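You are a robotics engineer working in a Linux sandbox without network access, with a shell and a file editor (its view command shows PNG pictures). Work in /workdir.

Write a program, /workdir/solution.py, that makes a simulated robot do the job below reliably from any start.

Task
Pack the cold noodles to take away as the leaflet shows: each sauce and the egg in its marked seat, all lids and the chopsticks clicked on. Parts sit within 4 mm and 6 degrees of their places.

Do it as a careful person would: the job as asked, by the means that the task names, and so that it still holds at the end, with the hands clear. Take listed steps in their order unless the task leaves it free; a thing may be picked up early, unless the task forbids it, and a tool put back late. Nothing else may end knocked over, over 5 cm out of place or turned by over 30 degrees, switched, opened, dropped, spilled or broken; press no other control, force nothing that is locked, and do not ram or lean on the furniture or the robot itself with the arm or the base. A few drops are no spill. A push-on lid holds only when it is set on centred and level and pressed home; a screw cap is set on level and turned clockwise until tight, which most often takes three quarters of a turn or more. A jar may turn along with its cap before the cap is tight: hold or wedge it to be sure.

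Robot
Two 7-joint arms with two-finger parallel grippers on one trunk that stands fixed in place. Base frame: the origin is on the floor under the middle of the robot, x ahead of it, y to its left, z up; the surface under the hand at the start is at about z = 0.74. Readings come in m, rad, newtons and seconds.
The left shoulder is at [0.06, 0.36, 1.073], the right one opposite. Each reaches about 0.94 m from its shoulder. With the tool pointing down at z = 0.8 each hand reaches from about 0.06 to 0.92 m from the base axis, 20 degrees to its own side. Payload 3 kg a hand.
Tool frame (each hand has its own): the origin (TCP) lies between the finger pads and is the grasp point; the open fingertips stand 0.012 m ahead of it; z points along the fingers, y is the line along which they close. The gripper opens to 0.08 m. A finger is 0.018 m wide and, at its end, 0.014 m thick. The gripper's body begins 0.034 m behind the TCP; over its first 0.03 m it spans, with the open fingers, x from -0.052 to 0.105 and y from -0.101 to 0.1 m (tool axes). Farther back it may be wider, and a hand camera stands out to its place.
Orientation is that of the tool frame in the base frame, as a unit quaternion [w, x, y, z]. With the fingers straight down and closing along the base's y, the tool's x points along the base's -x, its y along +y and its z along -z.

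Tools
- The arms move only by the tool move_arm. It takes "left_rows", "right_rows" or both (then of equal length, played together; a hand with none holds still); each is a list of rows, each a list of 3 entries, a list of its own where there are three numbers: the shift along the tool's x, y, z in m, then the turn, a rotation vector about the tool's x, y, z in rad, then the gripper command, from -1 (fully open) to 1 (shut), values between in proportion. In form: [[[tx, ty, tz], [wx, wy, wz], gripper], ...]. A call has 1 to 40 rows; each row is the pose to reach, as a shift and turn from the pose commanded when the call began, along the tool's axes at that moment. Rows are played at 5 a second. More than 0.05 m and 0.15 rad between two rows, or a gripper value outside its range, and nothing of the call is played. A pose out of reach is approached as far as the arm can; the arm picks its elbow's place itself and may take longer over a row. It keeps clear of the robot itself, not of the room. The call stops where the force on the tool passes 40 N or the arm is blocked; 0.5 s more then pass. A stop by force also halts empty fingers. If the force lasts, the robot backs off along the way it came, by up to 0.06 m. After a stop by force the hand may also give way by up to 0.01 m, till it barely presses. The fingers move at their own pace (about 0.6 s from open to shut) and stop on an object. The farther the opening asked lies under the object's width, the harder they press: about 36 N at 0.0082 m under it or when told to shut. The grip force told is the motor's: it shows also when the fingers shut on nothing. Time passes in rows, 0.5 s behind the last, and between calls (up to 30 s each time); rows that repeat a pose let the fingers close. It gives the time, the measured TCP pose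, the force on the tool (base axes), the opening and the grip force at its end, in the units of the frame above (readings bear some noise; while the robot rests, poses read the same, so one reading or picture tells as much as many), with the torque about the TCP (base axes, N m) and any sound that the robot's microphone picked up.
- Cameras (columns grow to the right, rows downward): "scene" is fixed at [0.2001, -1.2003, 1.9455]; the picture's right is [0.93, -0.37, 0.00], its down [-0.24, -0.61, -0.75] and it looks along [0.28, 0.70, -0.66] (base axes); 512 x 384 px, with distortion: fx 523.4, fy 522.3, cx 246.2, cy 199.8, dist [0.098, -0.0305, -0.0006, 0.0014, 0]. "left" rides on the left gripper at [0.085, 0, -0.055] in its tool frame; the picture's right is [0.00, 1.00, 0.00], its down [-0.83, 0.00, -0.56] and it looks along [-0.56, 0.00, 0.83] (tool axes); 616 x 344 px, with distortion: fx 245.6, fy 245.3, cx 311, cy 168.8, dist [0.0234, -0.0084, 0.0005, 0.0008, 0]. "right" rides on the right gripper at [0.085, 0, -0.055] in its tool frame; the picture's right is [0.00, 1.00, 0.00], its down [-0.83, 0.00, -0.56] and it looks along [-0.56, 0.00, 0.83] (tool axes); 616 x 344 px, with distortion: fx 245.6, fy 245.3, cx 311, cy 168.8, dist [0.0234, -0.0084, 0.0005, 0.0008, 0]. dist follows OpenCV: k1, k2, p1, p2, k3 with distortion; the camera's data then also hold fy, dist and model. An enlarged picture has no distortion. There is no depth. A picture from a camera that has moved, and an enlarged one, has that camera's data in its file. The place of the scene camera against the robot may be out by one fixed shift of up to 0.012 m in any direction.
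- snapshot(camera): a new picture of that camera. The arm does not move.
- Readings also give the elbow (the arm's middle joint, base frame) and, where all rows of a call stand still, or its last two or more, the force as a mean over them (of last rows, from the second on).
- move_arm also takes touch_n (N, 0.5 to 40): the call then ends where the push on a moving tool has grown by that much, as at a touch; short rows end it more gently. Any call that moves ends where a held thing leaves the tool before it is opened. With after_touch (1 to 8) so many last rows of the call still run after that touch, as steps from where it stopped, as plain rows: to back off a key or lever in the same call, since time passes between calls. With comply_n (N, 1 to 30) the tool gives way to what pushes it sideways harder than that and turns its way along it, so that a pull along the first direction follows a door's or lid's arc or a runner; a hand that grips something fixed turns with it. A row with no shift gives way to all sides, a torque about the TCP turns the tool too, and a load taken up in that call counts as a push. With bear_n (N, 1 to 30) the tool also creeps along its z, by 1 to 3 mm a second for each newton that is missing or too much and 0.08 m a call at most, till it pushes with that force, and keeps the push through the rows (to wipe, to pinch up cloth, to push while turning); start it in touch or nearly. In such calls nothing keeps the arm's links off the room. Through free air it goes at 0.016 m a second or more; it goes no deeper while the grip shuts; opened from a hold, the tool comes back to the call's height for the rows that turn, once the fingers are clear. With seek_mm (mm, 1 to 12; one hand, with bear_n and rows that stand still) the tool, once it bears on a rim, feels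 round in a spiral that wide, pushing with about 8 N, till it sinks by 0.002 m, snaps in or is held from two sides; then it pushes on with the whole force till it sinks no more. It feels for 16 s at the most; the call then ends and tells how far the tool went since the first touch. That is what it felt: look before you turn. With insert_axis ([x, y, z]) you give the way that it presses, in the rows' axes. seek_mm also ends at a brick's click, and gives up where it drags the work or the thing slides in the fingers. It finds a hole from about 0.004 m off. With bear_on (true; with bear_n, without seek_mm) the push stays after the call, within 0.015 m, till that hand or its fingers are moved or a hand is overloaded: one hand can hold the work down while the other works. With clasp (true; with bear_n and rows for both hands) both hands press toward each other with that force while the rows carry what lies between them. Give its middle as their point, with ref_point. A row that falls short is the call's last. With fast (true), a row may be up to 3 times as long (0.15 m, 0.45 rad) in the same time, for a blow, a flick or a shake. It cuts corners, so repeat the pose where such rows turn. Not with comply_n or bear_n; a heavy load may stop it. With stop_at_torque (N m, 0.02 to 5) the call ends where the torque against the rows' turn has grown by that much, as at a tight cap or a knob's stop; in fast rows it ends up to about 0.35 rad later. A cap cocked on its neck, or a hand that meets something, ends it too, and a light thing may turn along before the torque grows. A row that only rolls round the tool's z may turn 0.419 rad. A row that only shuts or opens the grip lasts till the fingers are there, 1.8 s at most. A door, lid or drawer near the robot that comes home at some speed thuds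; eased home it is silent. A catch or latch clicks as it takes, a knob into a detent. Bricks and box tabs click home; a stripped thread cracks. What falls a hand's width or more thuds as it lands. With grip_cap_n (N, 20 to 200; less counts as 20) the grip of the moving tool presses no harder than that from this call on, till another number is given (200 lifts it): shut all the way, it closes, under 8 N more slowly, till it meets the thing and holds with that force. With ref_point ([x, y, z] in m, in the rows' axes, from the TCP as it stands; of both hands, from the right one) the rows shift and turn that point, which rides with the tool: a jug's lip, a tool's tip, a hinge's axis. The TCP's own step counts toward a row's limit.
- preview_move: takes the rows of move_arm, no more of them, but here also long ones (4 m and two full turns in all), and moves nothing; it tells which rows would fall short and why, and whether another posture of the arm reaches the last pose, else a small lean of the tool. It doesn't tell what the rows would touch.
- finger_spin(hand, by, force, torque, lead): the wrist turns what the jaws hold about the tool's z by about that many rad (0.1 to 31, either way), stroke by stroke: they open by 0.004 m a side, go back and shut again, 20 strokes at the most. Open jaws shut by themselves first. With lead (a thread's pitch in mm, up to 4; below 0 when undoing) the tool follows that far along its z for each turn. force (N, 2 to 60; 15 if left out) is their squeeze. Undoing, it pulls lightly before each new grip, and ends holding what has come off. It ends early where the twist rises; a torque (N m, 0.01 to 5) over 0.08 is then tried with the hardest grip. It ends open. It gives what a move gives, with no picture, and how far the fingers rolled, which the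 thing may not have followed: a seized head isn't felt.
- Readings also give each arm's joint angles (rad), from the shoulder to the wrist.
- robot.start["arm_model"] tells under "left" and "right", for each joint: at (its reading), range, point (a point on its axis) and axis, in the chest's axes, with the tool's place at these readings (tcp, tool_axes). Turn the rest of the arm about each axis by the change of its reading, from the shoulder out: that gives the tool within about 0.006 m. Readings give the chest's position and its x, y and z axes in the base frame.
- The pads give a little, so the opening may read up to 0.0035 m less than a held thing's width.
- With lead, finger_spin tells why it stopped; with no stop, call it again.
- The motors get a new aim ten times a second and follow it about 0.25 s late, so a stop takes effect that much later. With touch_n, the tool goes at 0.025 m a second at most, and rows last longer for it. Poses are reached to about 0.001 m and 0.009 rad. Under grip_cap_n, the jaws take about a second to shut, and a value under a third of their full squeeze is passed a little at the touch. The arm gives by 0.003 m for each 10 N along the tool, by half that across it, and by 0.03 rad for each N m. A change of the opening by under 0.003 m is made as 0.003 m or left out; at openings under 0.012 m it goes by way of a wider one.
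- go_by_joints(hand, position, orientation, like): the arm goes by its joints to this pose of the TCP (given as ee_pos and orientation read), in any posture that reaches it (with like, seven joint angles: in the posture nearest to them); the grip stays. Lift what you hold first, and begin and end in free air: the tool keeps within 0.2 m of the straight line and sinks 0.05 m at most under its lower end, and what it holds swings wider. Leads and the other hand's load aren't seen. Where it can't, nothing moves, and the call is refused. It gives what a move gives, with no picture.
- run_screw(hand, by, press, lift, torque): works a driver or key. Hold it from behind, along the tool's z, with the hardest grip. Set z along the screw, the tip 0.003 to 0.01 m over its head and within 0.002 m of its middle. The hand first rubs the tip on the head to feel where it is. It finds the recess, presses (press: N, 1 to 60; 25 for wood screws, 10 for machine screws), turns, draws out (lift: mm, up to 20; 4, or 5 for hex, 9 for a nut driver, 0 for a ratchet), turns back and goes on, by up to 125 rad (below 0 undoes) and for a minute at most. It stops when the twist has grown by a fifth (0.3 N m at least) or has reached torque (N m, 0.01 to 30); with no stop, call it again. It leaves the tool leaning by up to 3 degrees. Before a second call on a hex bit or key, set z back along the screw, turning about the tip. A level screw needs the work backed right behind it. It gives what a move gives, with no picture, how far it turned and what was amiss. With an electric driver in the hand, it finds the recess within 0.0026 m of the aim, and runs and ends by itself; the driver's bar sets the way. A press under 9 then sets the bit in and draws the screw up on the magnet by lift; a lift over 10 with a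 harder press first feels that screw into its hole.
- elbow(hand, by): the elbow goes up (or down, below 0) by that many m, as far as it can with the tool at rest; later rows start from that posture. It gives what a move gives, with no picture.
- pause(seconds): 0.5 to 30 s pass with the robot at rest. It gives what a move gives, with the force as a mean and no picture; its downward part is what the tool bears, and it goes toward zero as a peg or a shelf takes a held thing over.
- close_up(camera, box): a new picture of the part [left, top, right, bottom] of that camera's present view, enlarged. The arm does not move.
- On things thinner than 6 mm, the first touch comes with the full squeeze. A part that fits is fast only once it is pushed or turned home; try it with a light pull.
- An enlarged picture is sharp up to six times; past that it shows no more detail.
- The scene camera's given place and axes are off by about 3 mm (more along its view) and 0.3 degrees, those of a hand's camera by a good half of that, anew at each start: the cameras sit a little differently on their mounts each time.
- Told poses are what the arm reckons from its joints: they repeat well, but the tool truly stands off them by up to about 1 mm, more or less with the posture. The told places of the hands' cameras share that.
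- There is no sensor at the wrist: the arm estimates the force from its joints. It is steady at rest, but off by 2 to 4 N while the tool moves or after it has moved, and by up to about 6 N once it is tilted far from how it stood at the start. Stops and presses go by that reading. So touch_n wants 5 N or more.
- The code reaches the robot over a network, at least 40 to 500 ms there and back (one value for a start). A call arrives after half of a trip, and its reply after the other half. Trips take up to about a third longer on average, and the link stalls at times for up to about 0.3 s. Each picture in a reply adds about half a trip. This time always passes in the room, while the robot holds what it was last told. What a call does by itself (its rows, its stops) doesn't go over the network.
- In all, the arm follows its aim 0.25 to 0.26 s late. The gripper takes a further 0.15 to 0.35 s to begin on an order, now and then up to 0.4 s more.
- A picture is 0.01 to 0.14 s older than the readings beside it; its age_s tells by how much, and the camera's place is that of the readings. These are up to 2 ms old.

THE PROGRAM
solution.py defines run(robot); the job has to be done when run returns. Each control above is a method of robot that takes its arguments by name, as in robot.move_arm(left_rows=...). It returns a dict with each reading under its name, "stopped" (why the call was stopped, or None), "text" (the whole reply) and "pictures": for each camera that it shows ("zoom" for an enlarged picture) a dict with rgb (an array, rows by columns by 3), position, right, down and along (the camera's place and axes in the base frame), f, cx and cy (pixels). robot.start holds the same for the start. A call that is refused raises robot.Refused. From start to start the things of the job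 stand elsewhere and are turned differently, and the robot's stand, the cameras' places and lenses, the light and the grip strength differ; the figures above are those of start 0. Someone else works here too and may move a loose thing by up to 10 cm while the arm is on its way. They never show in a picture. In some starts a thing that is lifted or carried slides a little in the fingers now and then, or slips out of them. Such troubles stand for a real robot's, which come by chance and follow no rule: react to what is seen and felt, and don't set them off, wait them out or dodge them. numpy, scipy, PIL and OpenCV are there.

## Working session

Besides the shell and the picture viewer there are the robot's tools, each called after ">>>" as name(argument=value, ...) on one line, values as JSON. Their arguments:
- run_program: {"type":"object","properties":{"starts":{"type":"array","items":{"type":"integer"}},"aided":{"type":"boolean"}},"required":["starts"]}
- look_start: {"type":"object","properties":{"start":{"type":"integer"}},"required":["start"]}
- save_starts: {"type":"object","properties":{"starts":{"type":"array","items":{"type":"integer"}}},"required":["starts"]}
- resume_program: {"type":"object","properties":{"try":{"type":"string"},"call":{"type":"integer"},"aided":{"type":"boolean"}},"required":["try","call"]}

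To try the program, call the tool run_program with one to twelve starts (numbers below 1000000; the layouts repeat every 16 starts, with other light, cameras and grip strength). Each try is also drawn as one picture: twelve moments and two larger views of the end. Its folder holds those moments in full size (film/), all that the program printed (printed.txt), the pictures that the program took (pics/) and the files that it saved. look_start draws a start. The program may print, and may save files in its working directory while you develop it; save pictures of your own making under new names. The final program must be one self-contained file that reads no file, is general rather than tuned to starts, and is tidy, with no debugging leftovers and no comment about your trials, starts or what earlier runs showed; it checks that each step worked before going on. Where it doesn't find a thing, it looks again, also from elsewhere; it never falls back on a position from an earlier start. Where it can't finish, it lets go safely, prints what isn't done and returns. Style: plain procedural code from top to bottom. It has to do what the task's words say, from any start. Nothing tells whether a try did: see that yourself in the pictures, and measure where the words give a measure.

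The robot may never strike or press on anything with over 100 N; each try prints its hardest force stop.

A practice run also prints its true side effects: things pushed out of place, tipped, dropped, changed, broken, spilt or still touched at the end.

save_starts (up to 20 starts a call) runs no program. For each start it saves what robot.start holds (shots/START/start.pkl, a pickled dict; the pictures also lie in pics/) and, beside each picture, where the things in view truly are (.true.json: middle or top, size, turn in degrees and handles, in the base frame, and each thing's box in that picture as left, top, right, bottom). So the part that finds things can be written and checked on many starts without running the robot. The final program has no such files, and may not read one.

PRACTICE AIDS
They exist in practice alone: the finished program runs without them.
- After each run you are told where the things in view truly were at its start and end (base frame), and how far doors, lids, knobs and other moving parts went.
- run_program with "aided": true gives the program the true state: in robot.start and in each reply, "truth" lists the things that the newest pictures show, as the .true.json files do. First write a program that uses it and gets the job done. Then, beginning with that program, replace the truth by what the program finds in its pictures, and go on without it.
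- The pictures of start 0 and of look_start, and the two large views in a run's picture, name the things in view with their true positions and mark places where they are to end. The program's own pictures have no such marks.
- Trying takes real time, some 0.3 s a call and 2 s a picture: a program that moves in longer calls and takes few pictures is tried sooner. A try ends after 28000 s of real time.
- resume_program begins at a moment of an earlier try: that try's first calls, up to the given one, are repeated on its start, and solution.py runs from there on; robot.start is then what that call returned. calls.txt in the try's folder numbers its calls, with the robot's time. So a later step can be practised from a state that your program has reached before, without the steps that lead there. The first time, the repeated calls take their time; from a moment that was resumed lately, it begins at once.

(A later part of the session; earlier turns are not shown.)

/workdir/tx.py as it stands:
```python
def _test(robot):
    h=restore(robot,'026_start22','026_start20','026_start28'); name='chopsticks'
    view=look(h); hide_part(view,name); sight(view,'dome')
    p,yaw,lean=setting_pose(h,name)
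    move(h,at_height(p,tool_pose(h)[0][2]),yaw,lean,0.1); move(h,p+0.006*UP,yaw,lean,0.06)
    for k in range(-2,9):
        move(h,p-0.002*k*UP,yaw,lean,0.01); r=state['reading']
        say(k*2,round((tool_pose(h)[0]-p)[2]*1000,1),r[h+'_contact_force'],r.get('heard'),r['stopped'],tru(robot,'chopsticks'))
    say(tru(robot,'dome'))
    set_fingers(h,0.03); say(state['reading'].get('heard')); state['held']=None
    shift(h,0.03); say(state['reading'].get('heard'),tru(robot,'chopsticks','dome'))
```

```bash
cd /workdir && ls && cat build.sh && wc -l src/*.py dev.py tlib.py tx.py && cat src/head.py src/see.py
```

```text
base.py
build.sh
dat2.py
data.py
dev.py
e1.py
e2.py
e3.py
e4.py
e5.py
e6.py
e7.py
e8.py
explore1.py
f1.py
f2.py
f3.py
g1.py
g2.py
g3.py
g4.py
h1.py
h2.py
h3.py
h4.py
h5.py
h6.py
h7.py
h8.py
m1.py
m2.py
m3.py
meas.py
mont.py
old
pics
runs
shots
solution.py
src
start0
t1.py
t2.py
t3.py
t_phys.py
t_plan.py
tlib.py
tx.py
v
#!/bin/bash
# usage: build.sh [extra files appended]
cd /workdir; cat src/head.py src/see.py src/find.py src/motion.py src/plan.py src/job.py "$@" > solution.py; python -m pyflakes solution.py 2>/dev/null; python -c "import solution"; wc -l solution.py
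  161 src/find.py
  135 src/head.py
  214 src/job.py
  110 src/motion.py
  107 src/plan.py
  186 src/see.py
   84 dev.py
   21 tlib.py
   11 tx.py
 1029 total
"""Packs the cold noodles as the leaflet shows: insert, sauce cups, their lids, egg, dome, chopsticks.

Every part is found by its outline in the hand cameras. Before a part is set down, it and its place
are measured in one picture. Lids and chopsticks count as on only once they were heard to snap.
"""
import cv2
import numpy as np
from scipy.spatial.transform import Rotation

TABLE = 0.74
UP = np.array([0.0, 0.0, 1.0])
SHOULDER = {'left': np.array([0.06, 0.36, 1.073]), 'right': np.array([0.06, -0.36, 1.073])}
OWN_SIDE = {'left': 1, 'right': -1}
OTHER = {'left': 'right', 'right': 'left'}

# The parts in the leaflet's order, each with the thing by which its place is measured.
STEPS = {'insert': 'bowl', 'chilli': 'insert', 'vinegar': 'insert', 'sesame': 'insert',
         'chilli lid': 'chilli', 'vinegar lid': 'vinegar', 'sesame lid': 'sesame',
         'egg': 'insert', 'dome': 'bowl', 'chopsticks': 'dome'}
SAUCES = ('chilli', 'vinegar', 'sesame')
SUPPORTS = {'egg': 'stand', 'chopsticks': 'rest'}
SEAT_ANGLE = {'vinegar': 45, 'chilli': 135, 'sesame': 225, 'egg': 315}
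SEAT_CIRCLE = 0.042     # from the insert's middle to a seat's
CLIP_OFFSET = 0.0152    # from the dome's middle to a clip's
DOME_ROOF = 0.058
EGG_WAIST = 0.0235      # from the egg's foot to where it is widest

# Radius and height of each kind of thing; the long ones are a row of such cylinders.
SIZE = {'bowl': (0.076, 0.062), 'insert': (0.072, 0.016), 'cup': (0.0235, 0.030), 'lid': (0.0262, 0.009),
        'egg': (0.021, 0.054), 'dome': (0.080, 0.070), 'chopsticks': (0.012, 0.010),
        'stand': (0.030, 0.015), 'rest': (0.026, 0.012)}
HALF_LENGTH = {'chopsticks': 0.085, 'rest': 0.05}
# How high over the table a part's foot is once it is set in its place.
PLACE_HEIGHT = {'insert': 0.052, 'cup': 0.056, 'lid': 0.0815, 'egg': 0.056, 'dome': 0.057, 'chopsticks': 0.124}
# Finger openings: to come down round a part, to hold it, and to let it go.
OPENINGS = {'insert': (0.058, 0.038, 0.054), 'cup': (0.064, 0.040, 0.052), 'lid': (0.068, 0.046, 0.057),
            'egg': (0.058, 0.037, 0.048), 'dome': (0.052, 0.023, 0.045), 'chopsticks': (0.038, 0.012, 0.030)}
# How far a held part is kept to the side while the camera looks past it at its place.
STEP_ASIDE = {'insert': 0.08, 'cup': 0.055, 'lid': 0.055, 'egg': 0.055, 'dome': 0, 'chopsticks': 0}
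# The kinds that snap on: how high over their foot they are pressed, and with what opening.
PRESSES = {'lid': (0.009, 0), 'dome': (DOME_ROOF, 0.045), 'chopsticks': (0.010, 0.04)}
# The kinds whose turn matters, with the turn after which their outline repeats.
PERIOD = {'insert': 90, 'dome': 180, 'chopsticks': 180}

state = {}    # the robot, its last readings and what each hand was last told
world = {}    # name -> pose: the middle of the foot (3), the tilt as a level rotation vector (2), the yaw; in degrees
packed = []   # the parts that are in their places


class Trouble(Exception):
    """The job cannot be finished."""


# ---------------------------------------------------------------- geometry

def kind_of(name):
    return 'cup' if name in SAUCES else name.split()[-1]


def heading(angle):
    return np.array([np.cos(np.radians(angle)), np.sin(np.radians(angle)), 0.0])


def wrap(angle, period=360):
    return (angle + period / 2) % period - period / 2


def at_height(p, z):
    return np.array([p[0], p[1], z])


def apart(a, b):
    return np.hypot(a[0] - b[0], a[1] - b[1])


def level(foot, yaw=0):
    return np.array([*foot, 0, 0, yaw])


def tilted(pose):
    return Rotation.from_rotvec([*pose[3:5], 0], degrees=True)


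def turned(pose):
    return tilted(pose) * Rotation.from_euler('z', pose[5], degrees=True)


def frame(yaw, lean):
    """The tool's axes. It leans about the line along which the fingers close; a positive lean raises the camera."""
    return Rotation.from_euler('ZY', [yaw, 180 + lean], degrees=True).as_matrix()


def ride(pose, before, after):
    """The pose of a thing that rides with a tool from one (place, axes) to another."""
    change = after[1] @ before[1].T
    turn = Rotation.from_matrix(change) * turned(pose)
    axis = turn.apply(UP)
    tilt = np.cross(UP, axis) / (np.hypot(*axis[:2]) + 1e-12) * np.degrees(np.arccos(np.clip(axis[2], -1, 1)))
    x, y, _ = (Rotation.from_rotvec(-tilt, degrees=True) * turn).apply([1, 0, 0])
    return np.array([*(after[0] + change @ (pose[:3] - before[0])), *tilt[:2], np.degrees(np.arctan2(y, x))])


def cylinders(name):
    """A known thing as upright cylinders: rows of x, y, radius, top."""
    pose, kind = world[name], kind_of(name)
    radius, height = SIZE[kind]
    if kind == 'egg':
        middles = pose[:3] + tilted(pose).apply([radius * UP, (height - radius) * UP])
        return [(x, y, radius, z + radius) for x, y, z in middles]
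    along = np.linspace(-1, 1, 9) * HALF_LENGTH[kind] if kind in HALF_LENGTH else [0]
    return [(x, y, radius, z) for x, y, z in pose[:3] + turned(pose).apply([(x, 0, height) for x in along])]


def obstacles(*skip):
    return np.array([row for name in world if name not in skip for row in cylinders(name)]).reshape(-1, 4)


def in_bowl(pose):
    return pose[2] > TABLE + 0.035


def turn_between(name, a, b):
    """How far a part has to turn from one pose to another; a round one need not."""
    return wrap(b[5] - a[5], 180) if kind_of(name) in PERIOD else 0


def place_of(name):
    """The pose in which a part is to be set down."""
    kind, base, yaw = kind_of(name), world[STEPS[name]], world[name][5]
    foot = at_height(base, TABLE + PLACE_HEIGHT[kind])
    if name in SEAT_ANGLE:
        foot += SEAT_CIRCLE * heading(base[5] + SEAT_ANGLE[name])
    if kind in ('dome', 'chopsticks'):
        yaw += turn_between(name, world[name], world['insert' if kind == 'dome' else 'dome'])
    return level(foot, yaw)


# ---------------------------------------------------------------- outlines in pictures
# An outline is a thing's sharp edges as rows of: point (3); the way the edge runs, anticlockwise as seen (3);
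# whether the inside is brighter (1), darker (-1) or either (0); and whether the edge shows on the side
# toward the camera (1), on the far side (-1) or on both (0).

def circle(radius, height, sign, side=0, middle=(0, 0, 0)):
    angles = np.linspace(0, 360, int(24 + 900 * radius), endpoint=False)
    return np.array([(*(middle + radius * heading(a) + height * UP), *heading(a + 90), sign, side) for a in angles])


def edges(corners, sign, side=0):
    rows = []
    for a, b in zip(np.array(corners[:-1]), np.array(corners[1:])):
        length = np.linalg.norm(b - a)
        for t in np.linspace(0.0015, length - 0.0015, int(5 + 250 * length)):
            rows.append((*(a + t * (b - a) / length), *((b - a) / length), sign, side))
    return np.array(rows)


def block(length, width, bottom, top, sign, aside=0):
    corners = np.array([(1, -1), (1, 1), (-1, 1), (-1, -1), (1, -1)]) * [length / 2, width / 2] + [0, aside]
    return np.vstack([edges([(*corner, z) for corner in corners], sign, side) for z, side in ((bottom, 1), (top, -1))])


PAD_BORDER = [[(0.009, 0.0498, 0.0094), (0.009, 0.0492, -0.005)], [(0.0075, 0.0487, -0.005), (-0.0083, 0.0485, -0.005)]]
OUTLINES = {
    'bowl': np.vstack([circle(0.076, 0.062, 1), circle(0.073, 0.062, -1)]),
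    'insert': np.vstack([circle(0.072, 0.004, 1)]
                        + [circle(radius, 0.016, sign, 0, SEAT_CIRCLE * heading(angle))
                           for angle in SEAT_ANGLE.values() for radius, sign in ((0.025, 1), (0.022, -1))]),
    'cup': np.vstack([circle(0.0213, 0.0235, 0, -1), circle(0.0216, 0.029, 0, 1), circle(0.0236, 0.0295, 1),
                      circle(0.019, 0, 1, 1)]),
    'sauce': circle(0.0216, 0.024, 0),
    'lid': np.vstack([circle(0.0243, 0.0062, 1), circle(0.0263, 0.0073, 1, -1), circle(0.0264, 0, 1, 1)]),
    'disc': circle(0.0255, 0.007, 1),
    'dome': np.vstack([circle(0.072, 0.0565, 1), circle(0.080, 0.006, 1), circle(0.0738, 0.006, -1)]
                      + [block(0.0318, 0.0076, 0.069, 0.070, 1, side * CLIP_OFFSET) for side in (-1, 1)]),
    'chopsticks': np.vstack([block(0.189, 0.019, 0.001, 0.0095, 0)]
                            + [edges([(x, -0.009, 0.0098), (x, 0.009, 0.0098)], 0) for x in (-0.065, 0.065)]),
    'pads': np.vstack([edges([(x, side * y, z) for x, y, z in line[::-side]], -1)
                       for side in (-1, 1) for line in PAD_BORDER]),
}


def egg_rim(eye):
    """The egg's outline from a point in its own frame: a blunt and a pointed half of an ellipsoid."""
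    rows = []
    angles = np.radians(np.arange(0, 360, 7))[:, None]
    for half, side in ((EGG_WAIST, -1), (0.0295, 1)):
        radii = np.array([0.0202, 0.0202, half])
        sight = (eye - EGG_WAIST * UP) / radii
        first = np.cross(sight, [1.0, 0.1, 0.01])
        first, second = (v / np.linalg.norm(v) for v in (first, np.cross(sight, first)))
        spread = np.sqrt(max(0.0, 1 - 1 / (sight @ sight)))
        units = sight / (sight @ sight) + spread * (np.cos(angles) * first + np.sin(angles) * second)
        courses = np.cos(angles) * second - np.sin(angles) * first
        rim = np.c_[units * radii + EGG_WAIST * UP, courses * radii / half, np.tile([1, 0], (len(angles), 1))]
        rows.append(rim[units[:, 2] * side > 0])
    return np.vstack(rows)


def outline_seen(view, shape, pose):
    eye = turned(pose).inv().apply(view['position'] - pose[:3])
    if shape == 'egg':
        return egg_rim(eye)
    rows = OUTLINES[shape]
    return rows[(np.cross(rows[:, 3:6], UP) * (eye - rows[:, :3])).sum(axis=1) * rows[:, 7] >= 0]


def project(view, points):
    """The pixels at which a picture shows points."""
    d = points - view['position']
    depth = np.maximum(d @ view['along'], 0.005)
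    x, y = d @ view['right'] / depth, d @ view['down'] / depth
    k1, k2, p1, p2, k3 = view['dist']
    r2 = np.minimum(x * x + y * y, 2.5)
    scale = 1 + r2 * (k1 + r2 * (k2 + r2 * k3))
    return np.stack([view['f'] * (x * scale + 2 * p1 * x * y + p2 * (r2 + 2 * x * x)) + view['cx'],
                     view['fy'] * (y * scale + 2 * p2 * x * y + p1 * (r2 + 2 * y * y)) + view['cy']], axis=-1)


def sample(image, pixels):
    return cv2.remap(image, pixels.astype(np.float32), None, cv2.INTER_LINEAR)


def hide(view, points):
    """Takes what the points' hull covers out of the free part of a view."""
    hull = cv2.convexHull(np.clip(project(view, points), -2000, 2000).round().astype(np.int32))
    cv2.fillConvexPoly(view['free'], hull, 0)
    cv2.polylines(view['free'], [hull], True, 0, 5)


def prepared(picture):
    """A picture with its smoothed image, its grain, its usual colour and the mask of its free part."""
    image = cv2.GaussianBlur(picture['rgb'].astype(np.float32), (0, 0), 0.8)
    free = np.zeros(image.shape[:2], np.float32)
    free[3:-3, 3:-3] = 1
    grain = max(0.5, float(np.median(np.linalg.norm(np.diff(image, axis=1), axis=2))))
    return {'dist': (0,) * 5, 'fy': picture['f'], **picture, 'image': image, 'free': free, 'grain': grain,
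            'usual': np.median(image[:len(image) * 2 // 3], axis=(0, 1))}


def in_view(view, shape, pose):
    """The share of an outline that lies in the free part of a view."""
    points = pose[:3] + turned(pose).apply(outline_seen(view, shape, pose)[:, :3])
    return sample(view['free'], project(view, points)[:, None]).mean()


def fit(view, shape, pose, slack, windows=(6, 4, 3, 2, 1.5)):
    """Moves an outline onto the picture's edges, held near the given pose by its six slacks.
    Returns the share of the outline that then lies on an edge, and the pose."""
    start, pose, slack = np.array(pose, float), np.array(pose, float), np.array(slack, float)
    for window in windows:
        outline = outline_seen(view, shape, pose)
        points = pose[:3] + turned(pose).apply(outline[:, :3])
        pixels = project(view, points)
        normals = (project(view, points + 1e-4 * turned(pose).apply(outline[:, 3:6])) - pixels)[:, ::-1] * [-1, 1]
        normals /= np.linalg.norm(normals, axis=1)[:, None] + 1e-12
        seen = sample(view['free'], pixels[:, None])[:, 0] > 0.99

        steps = np.arange(-window - 1, window + 1.1, 0.5)
        profile = sample(view['image'], pixels[:, None] + steps[:, None] * normals[:, None])
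        fall = profile[:, :-2] - profile[:, 2:]
        signed = outline[:, 6:7] * (fall @ ([2, -2, 0] if shape == 'egg' else [0.3, 0.6, 0.75]))
        strength = np.where(outline[:, 6:7] == 0, np.linalg.norm(fall, axis=2), signed) / view['grain']
        before, here, after = strength[:, :-2], strength[:, 1:-1], strength[:, 2:]
        merit = np.sqrt(np.maximum(here, 0)) * np.exp(-0.5 * (steps[2:-2] / window) ** 2)
        merit *= (here >= before) & (here > after) & (here > 2.5)
        best = np.arange(len(points)), merit.argmax(axis=1)
        before, here, after = before[best], here[best], after[best]
        offset = steps[2:-2][best[1]] + 0.25 * (after - before) / np.maximum(2 * here - before - after, 1e-6)
        trust = seen * (merit[best] > 0) * np.clip(here / 8, 0, 1)

        nudged = [project(view, near[:3] + turned(near).apply(outline[:, :3])) for near in pose + np.diag(slack) / 100]
        slopes = 100 * ((np.array(nudged) - pixels) * normals).sum(axis=2).T
        drift = (pose - start) / np.maximum(slack, 1e-9)
        step = np.zeros(6)
        for spread in (window / 2, window / 3, window / 4):
            weight = 0.3 * trust / (1 + ((offset - slopes @ step) / spread) ** 2) ** 2
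            step = np.linalg.solve(slopes.T @ (weight[:, None] * slopes) + np.eye(6),
                                   slopes.T @ (weight * offset) - drift)
        pose += step * slack
    on_edge = (trust > 0.4) & (np.abs(offset - slopes @ step) < 0.8)
    return on_edge.sum() / max(seen.sum(), 0.4 * len(seen)), pose


def from_above(view, middle, half, cell):
    """The picture and its free part, drawn on a level grid of 2 * half + 1 cells round a point."""
    xs, ys = (middle[k] + cell * np.arange(-half[k], half[k] + 1) for k in (0, 1))
    pixels = project(view, np.stack(np.meshgrid(xs, ys, [middle[2]], indexing='ij'), axis=-1)[:, :, 0])
    return sample(view['image'], pixels), cv2.erode(sample(view['free'], pixels), np.ones((3, 3)))


def peaks(score, count, radius):
    score, found = score.copy(), []
    for _ in range(count):
        i, j = np.unravel_index(score.argmax(), score.shape)
        found.append((i, j))
        cv2.circle(score, (int(j), int(i)), int(radius), -9, -1)
    return found


def search(view, shape, middle, span, yaws, count=1):
    """Slides a level outline over the view, up to span (x, y) from the middle. Returns the best poses."""
    cell = np.clip((view['position'][2] - middle[2]) / 200, 0.0008, 0.002)
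    border = int(np.hypot(*OUTLINES[shape][:, :2].T).max() / cell) + 2
    half = (np.array(span) / cell).astype(int)
    outlines = [outline_seen(view, shape, level(middle, yaw))[::2] for yaw in yaws]
    score, seen = np.zeros((2, len(yaws), *(2 * half + 1)), np.float32)
    for height in np.unique(OUTLINES[shape][:, 2]):
        plan, shown = from_above(view, middle + height * UP, half + border, cell)
        gx, gy = (cv2.Sobel(plan, cv2.CV_32F, *order) / (8 * view['grain']) for order in ((0, 1), (1, 0)))
        xx, xy, yy = (cv2.GaussianBlur(g.sum(axis=2), (0, 0), 0.7) for g in (gx * gx, gx * gy, gy * gy))
        cosine, sine = shown * (xx - yy) / (xx + yy + 6), shown * 2 * xy / (xx + yy + 6)
        for k, yaw in enumerate(yaws):
            for row in outlines[k][outlines[k][:, 2] == height]:
                i, j = border + np.round((row[0] * heading(yaw) + row[1] * heading(yaw + 90))[:2] / cell).astype(int)
                part = np.s_[i:i + score.shape[1], j:j + score.shape[2]]
                twice = 2 * (np.radians(yaw) + np.arctan2(row[4], row[3]))
                score[k] -= np.float32(np.cos(twice)) * cosine[part] + np.float32(np.sin(twice)) * sine[part]
                seen[k] += shown[part]
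    score /= np.maximum(seen, 0.6 * len(outlines[0]))
    return [level(middle + cell * np.array([i - half[0], j - half[1], 0]), yaws[score[:, i, j].argmax()])
            for i, j in peaks(score.max(axis=0), count, 0.015 / cell)]
```

```bash
cd /workdir && cat src/find.py src/motion.py
```

```text
# ---------------------------------------------------------------- finding the parts
# A tint is a colour against the table's: how much redder, bluer and brighter it is.

TINTS = {'table': (0, 0, 0), 'chilli': (0.85, 0.2, -0.2), 'vinegar': (-0.12, 0.35, -0.27), 'sesame': (-0.04, -0.05, 0.22),
         'egg': (0.17, -0.08, -0.05), 'pale': (-0.22, 0.4, 0.17)}
SEAT_TINTS = {'chilli': (0.4, 0.34, -0.05), 'vinegar': (-0.18, 0.4, -0.18), 'sesame': (-0.08, 0, 0.12),
              'egg': (-0.25, 0.42, 0.22)}
# Large things come first, so that no piece of one is taken for a small thing.
SEARCH_ORDER = ('bowl', 'insert', 'dome', 'chopsticks', 'egg', *SAUCES, *(sauce + ' lid' for sauce in SAUCES))
# Where the left hand goes to look over the table, and its lean; mirrored for the right hand.
VIEWPOINTS = ((0.61, 0.04, 1.08, -3), (0.70, 0.2, 1.05, 0), (0.58, 0.2, 1.0, 0))
WORK_AREA = np.array([0.765, 0, TABLE]), (0.225, 0.45)


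def tint(view, rgb):
    logs = np.log((rgb + 3) / (view['usual'] + 3))
    return logs @ np.array([[1, 0, 0], [-1, -1, 0.4], [0, 1, 0]], np.float32)


def tint_at(view, middle, radius):
    """The tint of a level patch; not a number where it is hidden."""
    pixels = project(view, np.array([[middle + radius * k * heading(a) for a in range(0, 360, 30)] for k in (0.5, 1)]))
    shown = sample(view['free'], pixels) > 0.99
    return tint(view, np.median(sample(view['image'], pixels)[shown], axis=0)) if shown.mean() > 0.4 else np.nan


def has_its_colour(view, name, pose):
    height, radius = {'cup': (0.024, 0.015), 'lid': (0.007, 0.018), 'egg': (0.028, 0.012), 'dome': (0.056, 0.05),
                      'chopsticks': (0.01, 0.008), 'insert': (0.004, 0.012), 'bowl': (0.062, 0.0745)}[kind_of(name)]
    seen = tint_at(view, pose[:3] + tilted(pose).apply(height * UP), radius)
    nearest = min(TINTS, key=lambda colour: np.linalg.norm(seen - np.array(TINTS[colour])))
    return nearest == (name if name in TINTS else 'pale')


def by_seat_colours(view, pose):
    """The insert's pose, turned so that the coloured seats lie where they are seen; None where they don't show."""
    def mismatch(turn):
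        return sum(np.linalg.norm(tint_at(view, pose[:3] + 0.004 * UP + SEAT_CIRCLE * heading(pose[5] + turn + angle),
                                          0.011) - np.array(SEAT_TINTS[seat])) for seat, angle in SEAT_ANGLE.items())
    best, second = sorted((0, 90, 180, 270), key=mismatch)[:2]
    return level(pose[:3], pose[5] + best) if mismatch(best) < 0.7 * mismatch(second) else None


def egg_fit(view, middle, standing_height):
    """The best fit of an egg that stands or lies near the line of sight to a point."""
    def on_sight(z):
        return middle + (view['position'] - middle) * (z - middle[2]) / (view['position'][2] - middle[2])
    foot = on_sight(standing_height + 0.026) - 0.026 * UP
    fits = [fit(view, 'egg', level(foot + [x, y, 0]), (0.004, 0.004, 0.002, 0, 0, 0), (9, 6, 4, 2, 1.5))
            for x in (-0.006, 0, 0.006) for y in (-0.006, 0, 0.006)]
    if apart(foot, world.get('stand', foot)) > 0.015 and standing_height < TABLE + 0.03:
        for yaw in range(0, 360, 30):
            pose = np.array([0, 0, 0, *(102 * heading(yaw + 90)[:2]), yaw])
            pose[:3] = on_sight(TABLE + 0.0195) - tilted(pose).apply(0.026 * UP)
            fits.append(fit(view, 'egg', pose, (0.004, 0.004, 0.001, 5, 5, 0), (9, 6, 4, 2, 1.5)))
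    return max(fits, key=lambda result: result[0])


def egg_blobs(view):
    """The egg-sized patches that are somewhat redder than the table round them."""
    cell, middle = 0.002, WORK_AREA[0] + 0.028 * UP
    half = (np.array(WORK_AREA[1]) / cell).astype(int)
    plan, shown = from_above(view, middle, half, cell)
    red, blue, _ = np.moveaxis(tint(view, plan), 2, 0)
    brown = shown * np.clip(red, 0, 0.2) * (red < 0.4) * (blue < 0.08)
    score = cv2.GaussianBlur(brown, (0, 0), 0.009 / cell) - cv2.GaussianBlur(brown, (0, 0), 0.025 / cell)
    return [middle + cell * np.array([i - half[0], j - half[1], 0])
            for i, j in peaks(score, 4, 0.03 / cell) if score[i, j] > 0.06]


def candidates(view, kind):
    """Fits at the most likely places of the whole work area, as (share, pose), for things in full view."""
    shape = {'cup': 'sauce', 'lid': 'disc'}.get(kind, kind)
    if kind == 'egg':
        fits = [egg_fit(view, middle, TABLE + 0.004) for middle in egg_blobs(view)]
    else:
        yaws = np.arange(0, PERIOD[kind], 4 if kind == 'chopsticks' else 6) if kind in PERIOD else [0]
        rise = 0.008 * (kind == 'chopsticks')
        fits = [fit(view, shape, pose, (0.004, 0.004, rise, 0, 0, 3 * (kind in PERIOD)))
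                for pose in search(view, shape, WORK_AREA[0] + rise * UP, WORK_AREA[1], yaws, 4 if shape == kind else 20)]
    return [(share, pose) for share, pose in fits if in_view(view, shape, pose) > 0.85]


def find(views, name):
    """Where the views show a thing on the table, or None."""
    kind = kind_of(name)
    others = obstacles(name, *(packed if name == 'bowl' else [SUPPORTS.get(name)]))
    for view in views:
        if kind not in view:
            view[kind] = candidates(view, kind)
    for share, pose, view in sorted(((*result, view) for view in views for result in view[kind]),
                                    key=lambda result: -result[0]):
        taken = (np.hypot(*(others[:, :2] - pose[:2]).T) < others[:, 2]).any()
        if share > (0.25 if name in ('dome', 'egg') else 0.5) and not taken and (name == 'bowl' or has_its_colour(view, name, pose)):
            pose = by_seat_colours(view, pose) if name == 'insert' else pose
            if pose is not None:
                return pose
    return None


def locate(view, name, span=0.012):
    """The pose of a thing near the place where it is thought to be, or None."""
    kind, guess = kind_of(name), world[name]
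    if kind == 'egg':
        share, pose = egg_fit(view, guess[:3] + tilted(guess).apply(0.026 * UP), max(guess[2], TABLE + 0.002))
        return pose if share > 0.4 else None
    shape = 'sauce' if kind == 'cup' and in_bowl(guess) else kind
    turn = 0 if kind not in PERIOD else 0.5 if name in packed else 2
    yaws = guess[5] + (np.arange(-8, 9, 2) if turn == 2 else np.zeros(1))
    tilt = 2 * (kind == 'chopsticks')
    starts = search(view, shape, guess[:3], (span, span), yaws)
    if kind == 'chopsticks' and in_bowl(guess):    # they may seesaw on the clips
        starts += [[*foot, *(pitch * heading(guess[5] + 90)[:2]), guess[5]]
                   for foot in (guess[:3], starts[0][:3]) for pitch in (-8, -4, 4, 8)]
    share, pose = max((fit(view, shape, start, (0.003, 0.003, 0.002, tilt, tilt, turn)) for start in starts),
                      key=lambda result: result[0])
    for top in (TABLE, TABLE + SIZE['rest'][1] * (kind == 'chopsticks')):
        if abs(pose[2] - top) < 0.003:
            pose[2] = top
    return pose if share > (0.6 if name == 'insert' and name not in packed else 0.2) else None


def in_fingers(view, hand, name):
    """The pose of a held part, which may have slid down or swung about the line between the pads."""
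    kind, p, (yaw, lean) = kind_of(name), tool_pose(hand)[0], attitude(hand)
    tilt, turn = (2, 2) if kind in PERIOD else (0.3, 0)
    fits = [(0.25, world[name])]
    for drop in (0, 0.003, 0.006, 0.009):
        for swing in (0, -7, 7, -14, 14) if kind in PERIOD else [0]:
            guess = ride(world[name], (p, frame(yaw, lean)), (p - drop * UP, frame(yaw, lean + swing)))
            share, pose = fit(view, kind, guess, (0.002, 0.002, 0.002, tilt, tilt, turn))
            fits.append((share - 0.1 * (swing != 0) - 15 * np.linalg.norm(pose[:3] - world[name][:3]), pose))
    return max(fits, key=lambda result: result[0])[1]


def hide_fingers(view, p, axes, opening):
    for side in (-1, 1):
        for half_width, corners in ((0.01, ((-0.001, 0.013), (0.015, 0.013), (-0.001, -0.012), (0.018, -0.008))),
                                    (0.011, ((0.002, -0.008), (0.018, -0.008), (0.034, -0.03), (0.034, -0.045),
                                             (0.002, -0.045)))):
            points = [(x, side * (opening / 2 + y), z) for x in (-half_width, half_width) for y, z in corners]
            hide(view, p + np.array(points) @ axes.T)


def hide_part(view, name):
    height = SIZE[kind_of(name)][1]
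    hide(view, np.array([(x, y, z) + radius * heading(a) for x, y, radius, top in cylinders(name)
                         for z in (top - height, top) for a in range(0, 360, 20)]))


def camera_mount(picture, p, axes):
    """Where a hand's camera sits in the tool frame, measured by the border of the wide open pads; or None."""
    view = prepared(picture)
    view['position'] = axes.T @ (picture['position'] - p)
    for way in ('right', 'down', 'along'):
        view[way] = axes.T @ picture[way]
    share, pose = max((fit(view, 'pads', level(0.004 * (np.array(corner) - 1)), (0.003, 0.003, 0.003, 0, 0, 0),
                           (8, 6, 4, 2, 1.5)) for corner in np.ndindex(3, 3, 3)), key=lambda result: result[0])
    return view['position'] - pose[:3] if share > 0.6 else None


# ---------------------------------------------------------------- moving the arms

def tool_pose(hand):
    w, x, y, z = state['reading'][hand + '_orientation']
    return np.array(state['reading'][hand + '_ee_pos']), Rotation.from_quat([x, y, z, w]).as_matrix()


def attitude(hand):
    """The tool's yaw and lean. The yaw runs on past half a turn, as the wrist does."""
    axes, joints = tool_pose(hand)[1], state['reading'][hand + '_joint angles']
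    rough = OWN_SIDE[hand] * np.degrees(joints[6] - joints[0] - joints[2])
    yaw = rough + wrap(np.degrees(np.arctan2(-axes[0, 1], axes[1, 1])) - rough)
    return np.array([yaw, np.degrees(np.arcsin(axes[2, 0]))])


def reach_left(hand, p, yaw, lean):
    """What the arm has to spare at a pose: stretch (m), wrist roll and wrist bend (degrees)."""
    axes = frame(yaw, lean)
    out = at_height(p - SHOULDER[hand], 0)
    out /= np.linalg.norm(out)
    front = out
    for _ in range(3):
        span = p - 0.207 * axes[:, 2] - 0.088 * front - SHOULDER[hand]
        length = np.linalg.norm(span)
        elbow = np.arccos(min(1.0, (length ** 2 + 0.3928 ** 2 - 0.3266 ** 2) / (2 * length * 0.3928)))
        pitch = np.arcsin(span[2] / length) - elbow - 0.211
        forearm = np.cos(pitch) * at_height(span, 0) / np.linalg.norm(span[:2]) + np.sin(pitch) * UP
        front = forearm - (forearm @ axes[:, 2]) * axes[:, 2]
        bend = np.degrees(np.arcsin(min(1.0, np.linalg.norm(front))))
        front /= np.linalg.norm(front)
    plain = yaw - np.degrees(np.arctan2(out[1], out[0]))
    extra = wrap(np.degrees(np.arctan2(-front @ axes[:, 1], -front @ axes[:, 0])) - plain)
    roll = OWN_SIDE[hand] * (plain + extra)
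    return 0.7194 - length, min(122 - roll, 214 + roll), bend if abs(extra) < 70 else 0.0


def pulled_in(hand, p, yaw, lean, spare=0.005):
    """A point, moved toward the shoulder where the arm would have too little stretch to spare."""
    inward = at_height(SHOULDER[hand] - p, 0)
    return p + max(0.0, spare - reach_left(hand, p, yaw, lean)[0]) * inward / np.linalg.norm(inward)


def play(hand, poses, **options):
    """Sends poses (place, axes) as one call. Returns whether it ran to its end."""
    p, axes = tool_pose(hand)
    grip = float(np.clip(1 - state['opening'][hand] / 0.04, -1, 1))
    rows = [[(axes.T @ (q - p)).tolist(), Rotation.from_matrix(axes.T @ turn).as_rotvec().tolist(), grip]
            for q, turn in poses]
    reply = state['reading'] = state['robot'].move_arm(**{hand + '_rows': rows}, **options)
    state['snapped'] |= 'heard: snap' in reply['text']
    if state['held']:
        world[state['held']] = ride(world[state['held']], (p, axes), tool_pose(hand))
    return not reply['stopped']


def move(hand, p, yaw, lean, speed=0.18, detour=False, **options):
    """A straight, eased move; with detour it bends to stay in reach. Returns whether the tool got there."""
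    start, was = tool_pose(hand)[0], attitude(hand)
    turn = [yaw, lean] - was
    count = int(np.ceil(max(np.linalg.norm(p - start) / speed * 5, np.linalg.norm(turn) / 5.6))) + 1
    ramp = np.minimum(np.minimum(np.arange(count) + 1, count - np.arange(count)), 2)
    poses = []
    for t in np.cumsum(ramp) / ramp.sum():
        q, angles = start + t * (p - start), was + t * turn
        if detour:
            q = pulled_in(hand, q, *angles, min(0.015, 0.2 * t, 0.2 * (1 - t)))
        poses.append((q, frame(*angles)))
    played = all(play(hand, poses[first:first + 25], **options) for first in range(0, count, 25))
    return played and np.linalg.norm(tool_pose(hand)[0] - p) < 0.01


def shift(hand, rise, speed=0.06, **options):
    """Straight up or down from the pose last commanded."""
    p, axes = tool_pose(hand)
    count = int(np.ceil(abs(rise) / speed * 5))
    return play(hand, [(p + rise * (k + 1) / count * UP, axes) for k in range(count)], **options)


def travel(hand, p, yaw, lean, height=0.95, speed=0.18):
    """Up to a height that is clear of things, across, and down to a pose. Returns whether the tool got there."""
    here = tool_pose(hand)[0]
    stops = [(at_height(here, height), *attitude(hand))] if here[2] < height - 0.003 else []
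    stops.append((at_height(p, max(height, p[2])), yaw, lean))
    across = all(move(hand, pulled_in(hand, *stop), *stop[1:], speed, detour=True) for stop in stops)
    return across and (p[2] >= height or move(hand, p, yaw, lean, speed))


def set_fingers(hand, opening):
    state['opening'][hand] = opening
    if not play(hand, [tool_pose(hand)] * 4):
        play(hand, [tool_pose(hand)] * 4)


def holds(hand):
    return state['reading'][hand + '_finger_force'] > 2


def park(hand):
    side = OWN_SIDE[hand]
    spot = np.array([0.5, 0.47 * side, 1.02])
    if np.linalg.norm(tool_pose(hand)[0] - spot) > 0.02:
        travel(hand, spot, side * np.clip(side * attitude(hand)[0], -185, 120), 0)


def use(hand, opening):
    """Gives a hand the room to work, and the opening that it takes on its next move."""
    park(OTHER[hand])
    state['hand'], state['opening'][hand] = hand, opening
```

```bash
cd /workdir && cat src/plan.py src/job.py
```

```text
# ---------------------------------------------------------------- choosing a grasp

def hand_points(opening):
    """Points on the outside of the hand, in the tool frame."""
    points = [(x, side * (opening / 2 + y), z) for side in (-1, 1) for x in (-0.0085, 0, 0.0085)
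              for y, z in ((0, 0.012), (0.014, 0.012), (0, 0), (0.014, 0), (0.016, -0.008), (0.021, -0.015),
                           (0.026, -0.022))]
    points += [(side * x, y, z) for side in (-1, 1) for y in np.linspace(-0.102, 0.102, 13)
               for x, z in ((0.02, -0.034), (0.025, -0.045), (0.028, -0.1))]
    points += [(x, y, z) for y in (-0.014, 0.014)
               for x, z in ((-0.054, -0.04), (-0.054, -0.08), (0.097, -0.046), (0.074, -0.059), (0.113, -0.068))]
    points += [(*(0.055 * heading(a)[:2]), -0.105) for a in range(0, 360, 45)]
    return np.array(points)


def pose_cost(hand, p, yaw, lean, points, things):
    """Grows as the arm nears its limits or the hand nears other things; infinite where the pose won't do."""
    if not -270 < OWN_SIDE[hand] * yaw < 150:
        return np.inf
    stretch, roll, bend = reach_left(hand, p, yaw, lean)
    if stretch < 0.002 or roll < 4 or bend < 12:
        return np.inf
    q = p + points @ frame(yaw, lean).T
    beside = np.hypot(q[:, None, 0] - things[:, 0], q[:, None, 1] - things[:, 1]) - things[:, 2]
    gaps = np.append(np.maximum(beside, q[:, None, 2] - things[:, 3]).min(axis=0),
                     q[points[:, 2] < -0.03, 2].min() - TABLE)
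    if gaps.min() < 0.001:
        return np.inf
    near = np.maximum(0, 1 - np.array([stretch / 0.025, roll / 25, bend / 25]))
    return ((near ** 2).sum() + 2 * (np.maximum(0, 1 - gaps / 0.012) ** 2).sum()
            + 0.05 * np.maximum(0, 1 - gaps / 0.03).sum() + 0.0005 * abs(OWN_SIDE[hand] * yaw + 140))


def tip_drop(lean):
    """How far the fingers' lowest edge lies under the TCP."""
    return 0.012 * np.cos(np.radians(lean)) + 0.007 * abs(np.sin(np.radians(lean)))


def grips(name):
    """The ways to hold a part: the hand's yaw against it (None for any), how far off its middle, and the leans
    at which it is taken up and set down. An egg that lies is stood up by the change of lean."""
    kind, leans = kind_of(name), range(5, 50, 5)
    if kind == 'egg' and np.hypot(*world[name][3:5]) > 45:
        return [(turn, 0, *pair[::way]) for turn, way in ((0, 1), (180, -1))
                for pair in ((45, -30), (45, -20), (35, -30), (35, -20))]
    turns, offsets = {'insert': ((45, 135, 225, 315), [0.0025]), 'dome': ((90, 270), [CLIP_OFFSET]),
                      'chopsticks': ((0, 180), (0.032, 0.08))}.get(kind, ([None], [0]))
    return [(turn, offset, lean, lean) for turn in turns for offset in offsets for lean in leans]


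def grip_point(kind, pose, yaw, lean, offset):
    """Where the TCP is when it holds a part."""
    if kind == 'egg':
        return pose[:3] + tilted(pose).apply(0.023 * UP) - 0.005 * frame(yaw, lean)[:, 2]
    tips = {'insert': 0.0065, 'cup': 0.015, 'lid': 0.002, 'dome': DOME_ROOF + 0.002, 'chopsticks': 0.0015}[kind]
    return pose[:3] + tilted(pose).apply(offset * heading(yaw) + tips * UP) + tip_drop(lean) * UP


def in_the_way(name, pose):
    """What the hand has to miss at a part; not the things that the part rests in."""
    return obstacles(name, *(('bowl', 'insert', STEPS[name]) if in_bowl(pose) else [SUPPORTS.get(name)]))


def best_yaw(hand, name, pose, turn, offset, lean, opening):
    """(cost, yaw) of the best way to hold a part at a pose."""
    yaws = np.arange(-270, 270, 4) if turn is None else pose[5] + turn + np.array([-720, -360, 0, 360])
    kind, points, things = kind_of(name), hand_points(opening), in_the_way(name, pose)
    return min((pose_cost(hand, grip_point(kind, pose, yaw, lean, offset), yaw, lean, points, things), yaw)
               for yaw in yaws)


def choose_grasp(name):
    """The best hand, with the yaws and leans that both take a part up and set it in its place."""
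    kind, options = kind_of(name), []
    wide, _, loose = OPENINGS[kind]
    wide = loose + 0.003 if in_bowl(world[name]) else wide
    for hand in SHOULDER:
        for turn, offset, take_lean, put_lean in grips(name):
            cost, put_yaw = best_yaw(hand, name, place_of(name), turn if kind in PERIOD else None, offset, put_lean, loose)
            if cost < np.inf:
                more, take_yaw = best_yaw(hand, name, world[name], turn, offset, take_lean, wide)
                options.append({'cost': cost + more + ((put_lean - 20) / 35) ** 2 + 15 * offset, 'hand': hand,
                                'take': (take_yaw, take_lean), 'put': (put_yaw, put_lean), 'offset': offset, 'wide': wide})
    best = min(options, key=lambda option: option['cost'], default={'cost': np.inf})
    return best if best['cost'] < np.inf else None


def press_point(name, yaw, lean):
    """Where the TCP is when the fingers' lowest edge touches the top of a part, over its middle."""
    slope = np.radians(lean)
    return (world[name][:3] + (PRESSES[kind_of(name)][0] + tip_drop(lean)) * UP
            + (0.012 * np.sin(slope) - 0.007 * np.cos(slope)) * (lean > 0) * heading(yaw))


def choose_press(name):
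    """The best hand, yaw and lean to press straight down on a part with the fingertips."""
    kind = kind_of(name)
    yaws = world[name][5] + 90 + np.arange(-720, 721, 180) if kind in PERIOD else np.arange(-270, 270, 10)
    things, points = obstacles(name, STEPS[name]), hand_points(PRESSES[kind][1])
    cost, *best = min((pose_cost(hand, press_point(name, yaw, lean) - 0.008 * UP, yaw, lean, points, things)
                       + (lean / 40) ** 2 + 0.3 * (hand != state['hand']) + 0.002 * abs(yaw - attitude(hand)[0]),
                       hand, yaw, lean) for hand in SHOULDER for lean in range(0, 45, 5) for yaw in yaws)
    if cost == np.inf:
        raise Trouble(f'no hand can press on the {name}')
    return best


# ---------------------------------------------------------------- the job

def look(hand):
    """A view from a hand's camera, with the fingers hidden."""
    view = prepared(state['robot'].snapshot(camera=hand)['pictures'][hand])
    p, axes = tool_pose(hand)
    view['position'] = p + axes @ state['mount'][hand]
    hide_fingers(view, p, axes, state['reading'][hand + '_grip_width'])
    return view


def go_to_viewpoint(hand, viewpoint, opening):
    x, y, z, lean = viewpoint
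    use(hand, opening)
    return travel(hand, np.array([x, y * OWN_SIDE[hand], z]), 0, lean)


def calibrate(hand):
    """Measures how a camera sits on its hand, in front of another background if need be."""
    set_fingers(hand, 0.08)
    for viewpoint in VIEWPOINTS:
        state['mount'][hand] = camera_mount(state['robot'].snapshot(camera=hand)['pictures'][hand], *tool_pose(hand))
        if state['mount'][hand] is not None:
            return
        go_to_viewpoint(hand, viewpoint, 0.08)
    raise Trouble(f'the {hand} camera does not show the fingers')


def survey(*wanted):
    """Looks for everything that is still loose on the table, from one viewpoint after another."""
    loose = [name for name in SEARCH_ORDER if name not in packed and (name != 'bowl' or name in wanted)]
    before, views = dict(world), []
    for hand, viewpoint in [(hand, viewpoint) for hand in (state['hand'], OTHER[state['hand']]) for viewpoint in VIEWPOINTS]:
        go_to_viewpoint(hand, viewpoint, 0)
        views.append(look(hand))
        for name in loose:
            world.pop(name, None)
        for name in loose:
            pose = find(views, name)
            if pose is not None:
                world[name] = pose
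        if all(name in world for name in loose):
            break
    missing = [name for name in loose if name not in world]
    if any(name in wanted for name in missing):
        raise Trouble('not found: ' + ', '.join(missing))
    world.update({name: before[name] for name in missing})
    for name, support in SUPPORTS.items():
        world.setdefault(support, level(at_height(world[name], TABLE), world[name][5]))
    for name in packed:
        world[name] = world[name] + level(at_height(world['bowl'] - before['bowl'], 0))


def sight(view, base):
    """Measures the bowl or a part in it, and moves all that is packed along. Returns whether it showed."""
    pose = locate(view, base)
    if pose is None:
        return False
    change = level(at_height(pose - world[base], 0))
    for name in ['bowl', *packed]:
        world[name] = world[name] + change
    world[base][5] = pose[5]
    return True


def pick_up(name, grasp):
    """Comes down on a part that two looks show at rest, and grips it. Returns whether it is held."""
    kind, hand, (yaw, lean) = kind_of(name), grasp['hand'], grasp['take']
    use(hand, grasp['wide'])
    if not travel(hand, grip_point(kind, world[name], yaw, lean, grasp['offset']) + 0.05 * UP, yaw, lean):
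        return False
    for rise, allowed in ((0.035, 0.015), (0, 0.003)):
        pose = locate(look(hand), name)
        if pose is None or apart(pose, world[name]) > allowed:
            return False
        yaw += turn_between(name, world[name], pose)
        world[name] = pose
        p = grip_point(kind, pose, yaw, lean, grasp['offset'])
        if not move(hand, p + rise * UP, yaw, lean, 0.05, touch_n=9):
            return False
    set_fingers(hand, OPENINGS[kind][1])
    if not holds(hand):
        set_fingers(hand, grasp['wide'])
        return False
    state['held'], state['taken at'] = name, (p, yaw, lean)
    return True


def let_go(hand):
    name, state['held'] = state['held'], None
    set_fingers(hand, OPENINGS[kind_of(name)][2])
    shift(hand, 0.045)


def put_back():
    """Returns a part that is still in the fingers to where it was taken from."""
    hand = state['hand']
    if state['held'] and holds(hand):
        p, yaw, lean = state['taken at']
        if travel(hand, p + 0.02 * UP, yaw, lean, speed=0.12):
            move(hand, p, yaw, lean, 0.02, touch_n=7)
            let_go(hand)
    if not holds(hand):
        state['held'] = None


def setting_pose(hand, name):
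    """The tool's place, yaw and lean that bring the held part level into its place."""
    held, goal, (p, axes), (yaw, lean) = world[name], place_of(name), tool_pose(hand), attitude(hand)
    lean = np.clip(lean - held[3:5] @ heading(yaw + 90)[:2], -30, 48)
    yaw += turn_between(name, held, goal)
    held = ride(held, (p, axes), (p, frame(yaw, lean)))
    core = 0.4 * SIZE[kind_of(name)][1] * UP
    return p + goal[:3] + core - held[:3] - tilted(held).apply(core), yaw, lean


def set_down(name, grasp):
    """Carries the held part to the bowl, measures both and sets it in. Returns whether it was let go there."""
    kind, hand = kind_of(name), grasp['hand']
    over_place = grip_point(kind, place_of(name), *grasp['put'], grasp['offset'])
    hang = over_place[2] - place_of(name)[2] + 0.2 * HALF_LENGTH.get(kind, 0)
    height = obstacles(name)[:, 3].max() + 0.015 + hang
    for more in (0, 0.02, -0.02):
        aside = (STEP_ASIDE[kind] + more) * heading(grasp['put'][0])
        if not travel(hand, at_height(over_place + aside, height), *grasp['put'], height, 0.12) or not holds(hand):
            return False
        view = look(hand)
        world[name] = in_fingers(view, hand, name)
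        for part in [name] * (kind != 'dome') + [part for part in packed[1:] if STEPS[name] == 'insert']:
            hide_part(view, part)
        if not sight(view, STEPS[name]):
            continue
        p, yaw, lean = setting_pose(hand, name)
        if not (move(hand, at_height(p, height), yaw, lean, 0.1) and move(hand, p + 0.018 * UP, yaw, lean, 0.06)):
            return False
        state['snapped'] = False
        move(hand, p - 0.001 * UP, yaw, lean, 0.02, touch_n=7)
        if tool_pose(hand)[0][2] < p[2] + 0.009 or state['snapped'] or not holds(hand):
            let_go(hand)
            world[name] = place_of(name)
            return True
    return False


def sits_in_place(hand, name):
    """Whether a look shows a part in its place."""
    view = look(hand)
    if name in ('insert', 'chopsticks'):
        sight(view, STEPS[name])
    goal, pose = place_of(name), locate(view, name, 0.02)
    if pose is None:
        return False
    world[name] = pose
    near = apart(pose, goal) < (0.0045 if kind_of(name) in ('lid', 'dome') else 0.003) and abs(pose[2] - goal[2]) < 0.006
    return near and abs(turn_between(name, pose, goal)) < 5


def press_home(name):
    """Presses on a part that lies in its place, harder until it snaps. Returns whether it did."""
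    hand, yaw, lean = choose_press(name)
    use(hand, 0.06)
    if not travel(hand, press_point(name, yaw, lean) + 0.05 * UP, yaw, lean, obstacles()[:, 3].max() + 0.04):
        return False
    if not (state['snapped'] or sits_in_place(hand, name)):
        return False
    set_fingers(hand, PRESSES[kind_of(name)][1])
    move(hand, press_point(name, yaw, lean) + 0.002 * UP, yaw, lean, 0.04, touch_n=9)
    unloaded = state['reading'][hand + '_contact_force'][2]
    for _ in range(9):
        pressing = shift(hand, -0.004, 0.015)
        push = state['reading'][hand + '_contact_force'][2] - unloaded
        if not pressing or push > (15 if state['snapped'] else 28):
            break
    shift(hand, 0.06)
    return state['snapped']


def pack(name):
    for _ in range(8):
        grasp = choose_grasp(name)
        if grasp and pick_up(name, grasp) and set_down(name, grasp):
            if press_home(name) if kind_of(name) in PRESSES else sits_in_place(grasp['hand'], name):
                packed.append(name)
                return
        elif state['held'] and holds(state['hand']):
            put_back()
            survey('bowl', name)
        else:
            state['held'] = None
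            survey(name)
    raise Trouble(f'the {name} would not go into its place')


def run(robot):
    world.clear()
    packed.clear()
    state.update({'robot': robot, 'reading': robot.start, 'hand': 'right', 'held': None, 'snapped': False,
                  'opening': {}, 'mount': {}})
    try:
        for hand in SHOULDER:
            state['opening'][hand] = robot.start[hand + '_grip_width']
        for hand in SHOULDER:
            calibrate(hand)
        survey(*SEARCH_ORDER)
        for name in STEPS:
            pack(name)
        print('The noodles are packed.')
    except (Trouble, robot.Refused) as trouble:
        print(f'Stopped, {trouble}. Not done:', ', '.join(name for name in STEPS if name not in packed))
        put_back()
    for hand in (state['hand'], OTHER[state['hand']]):
        park(hand)
```

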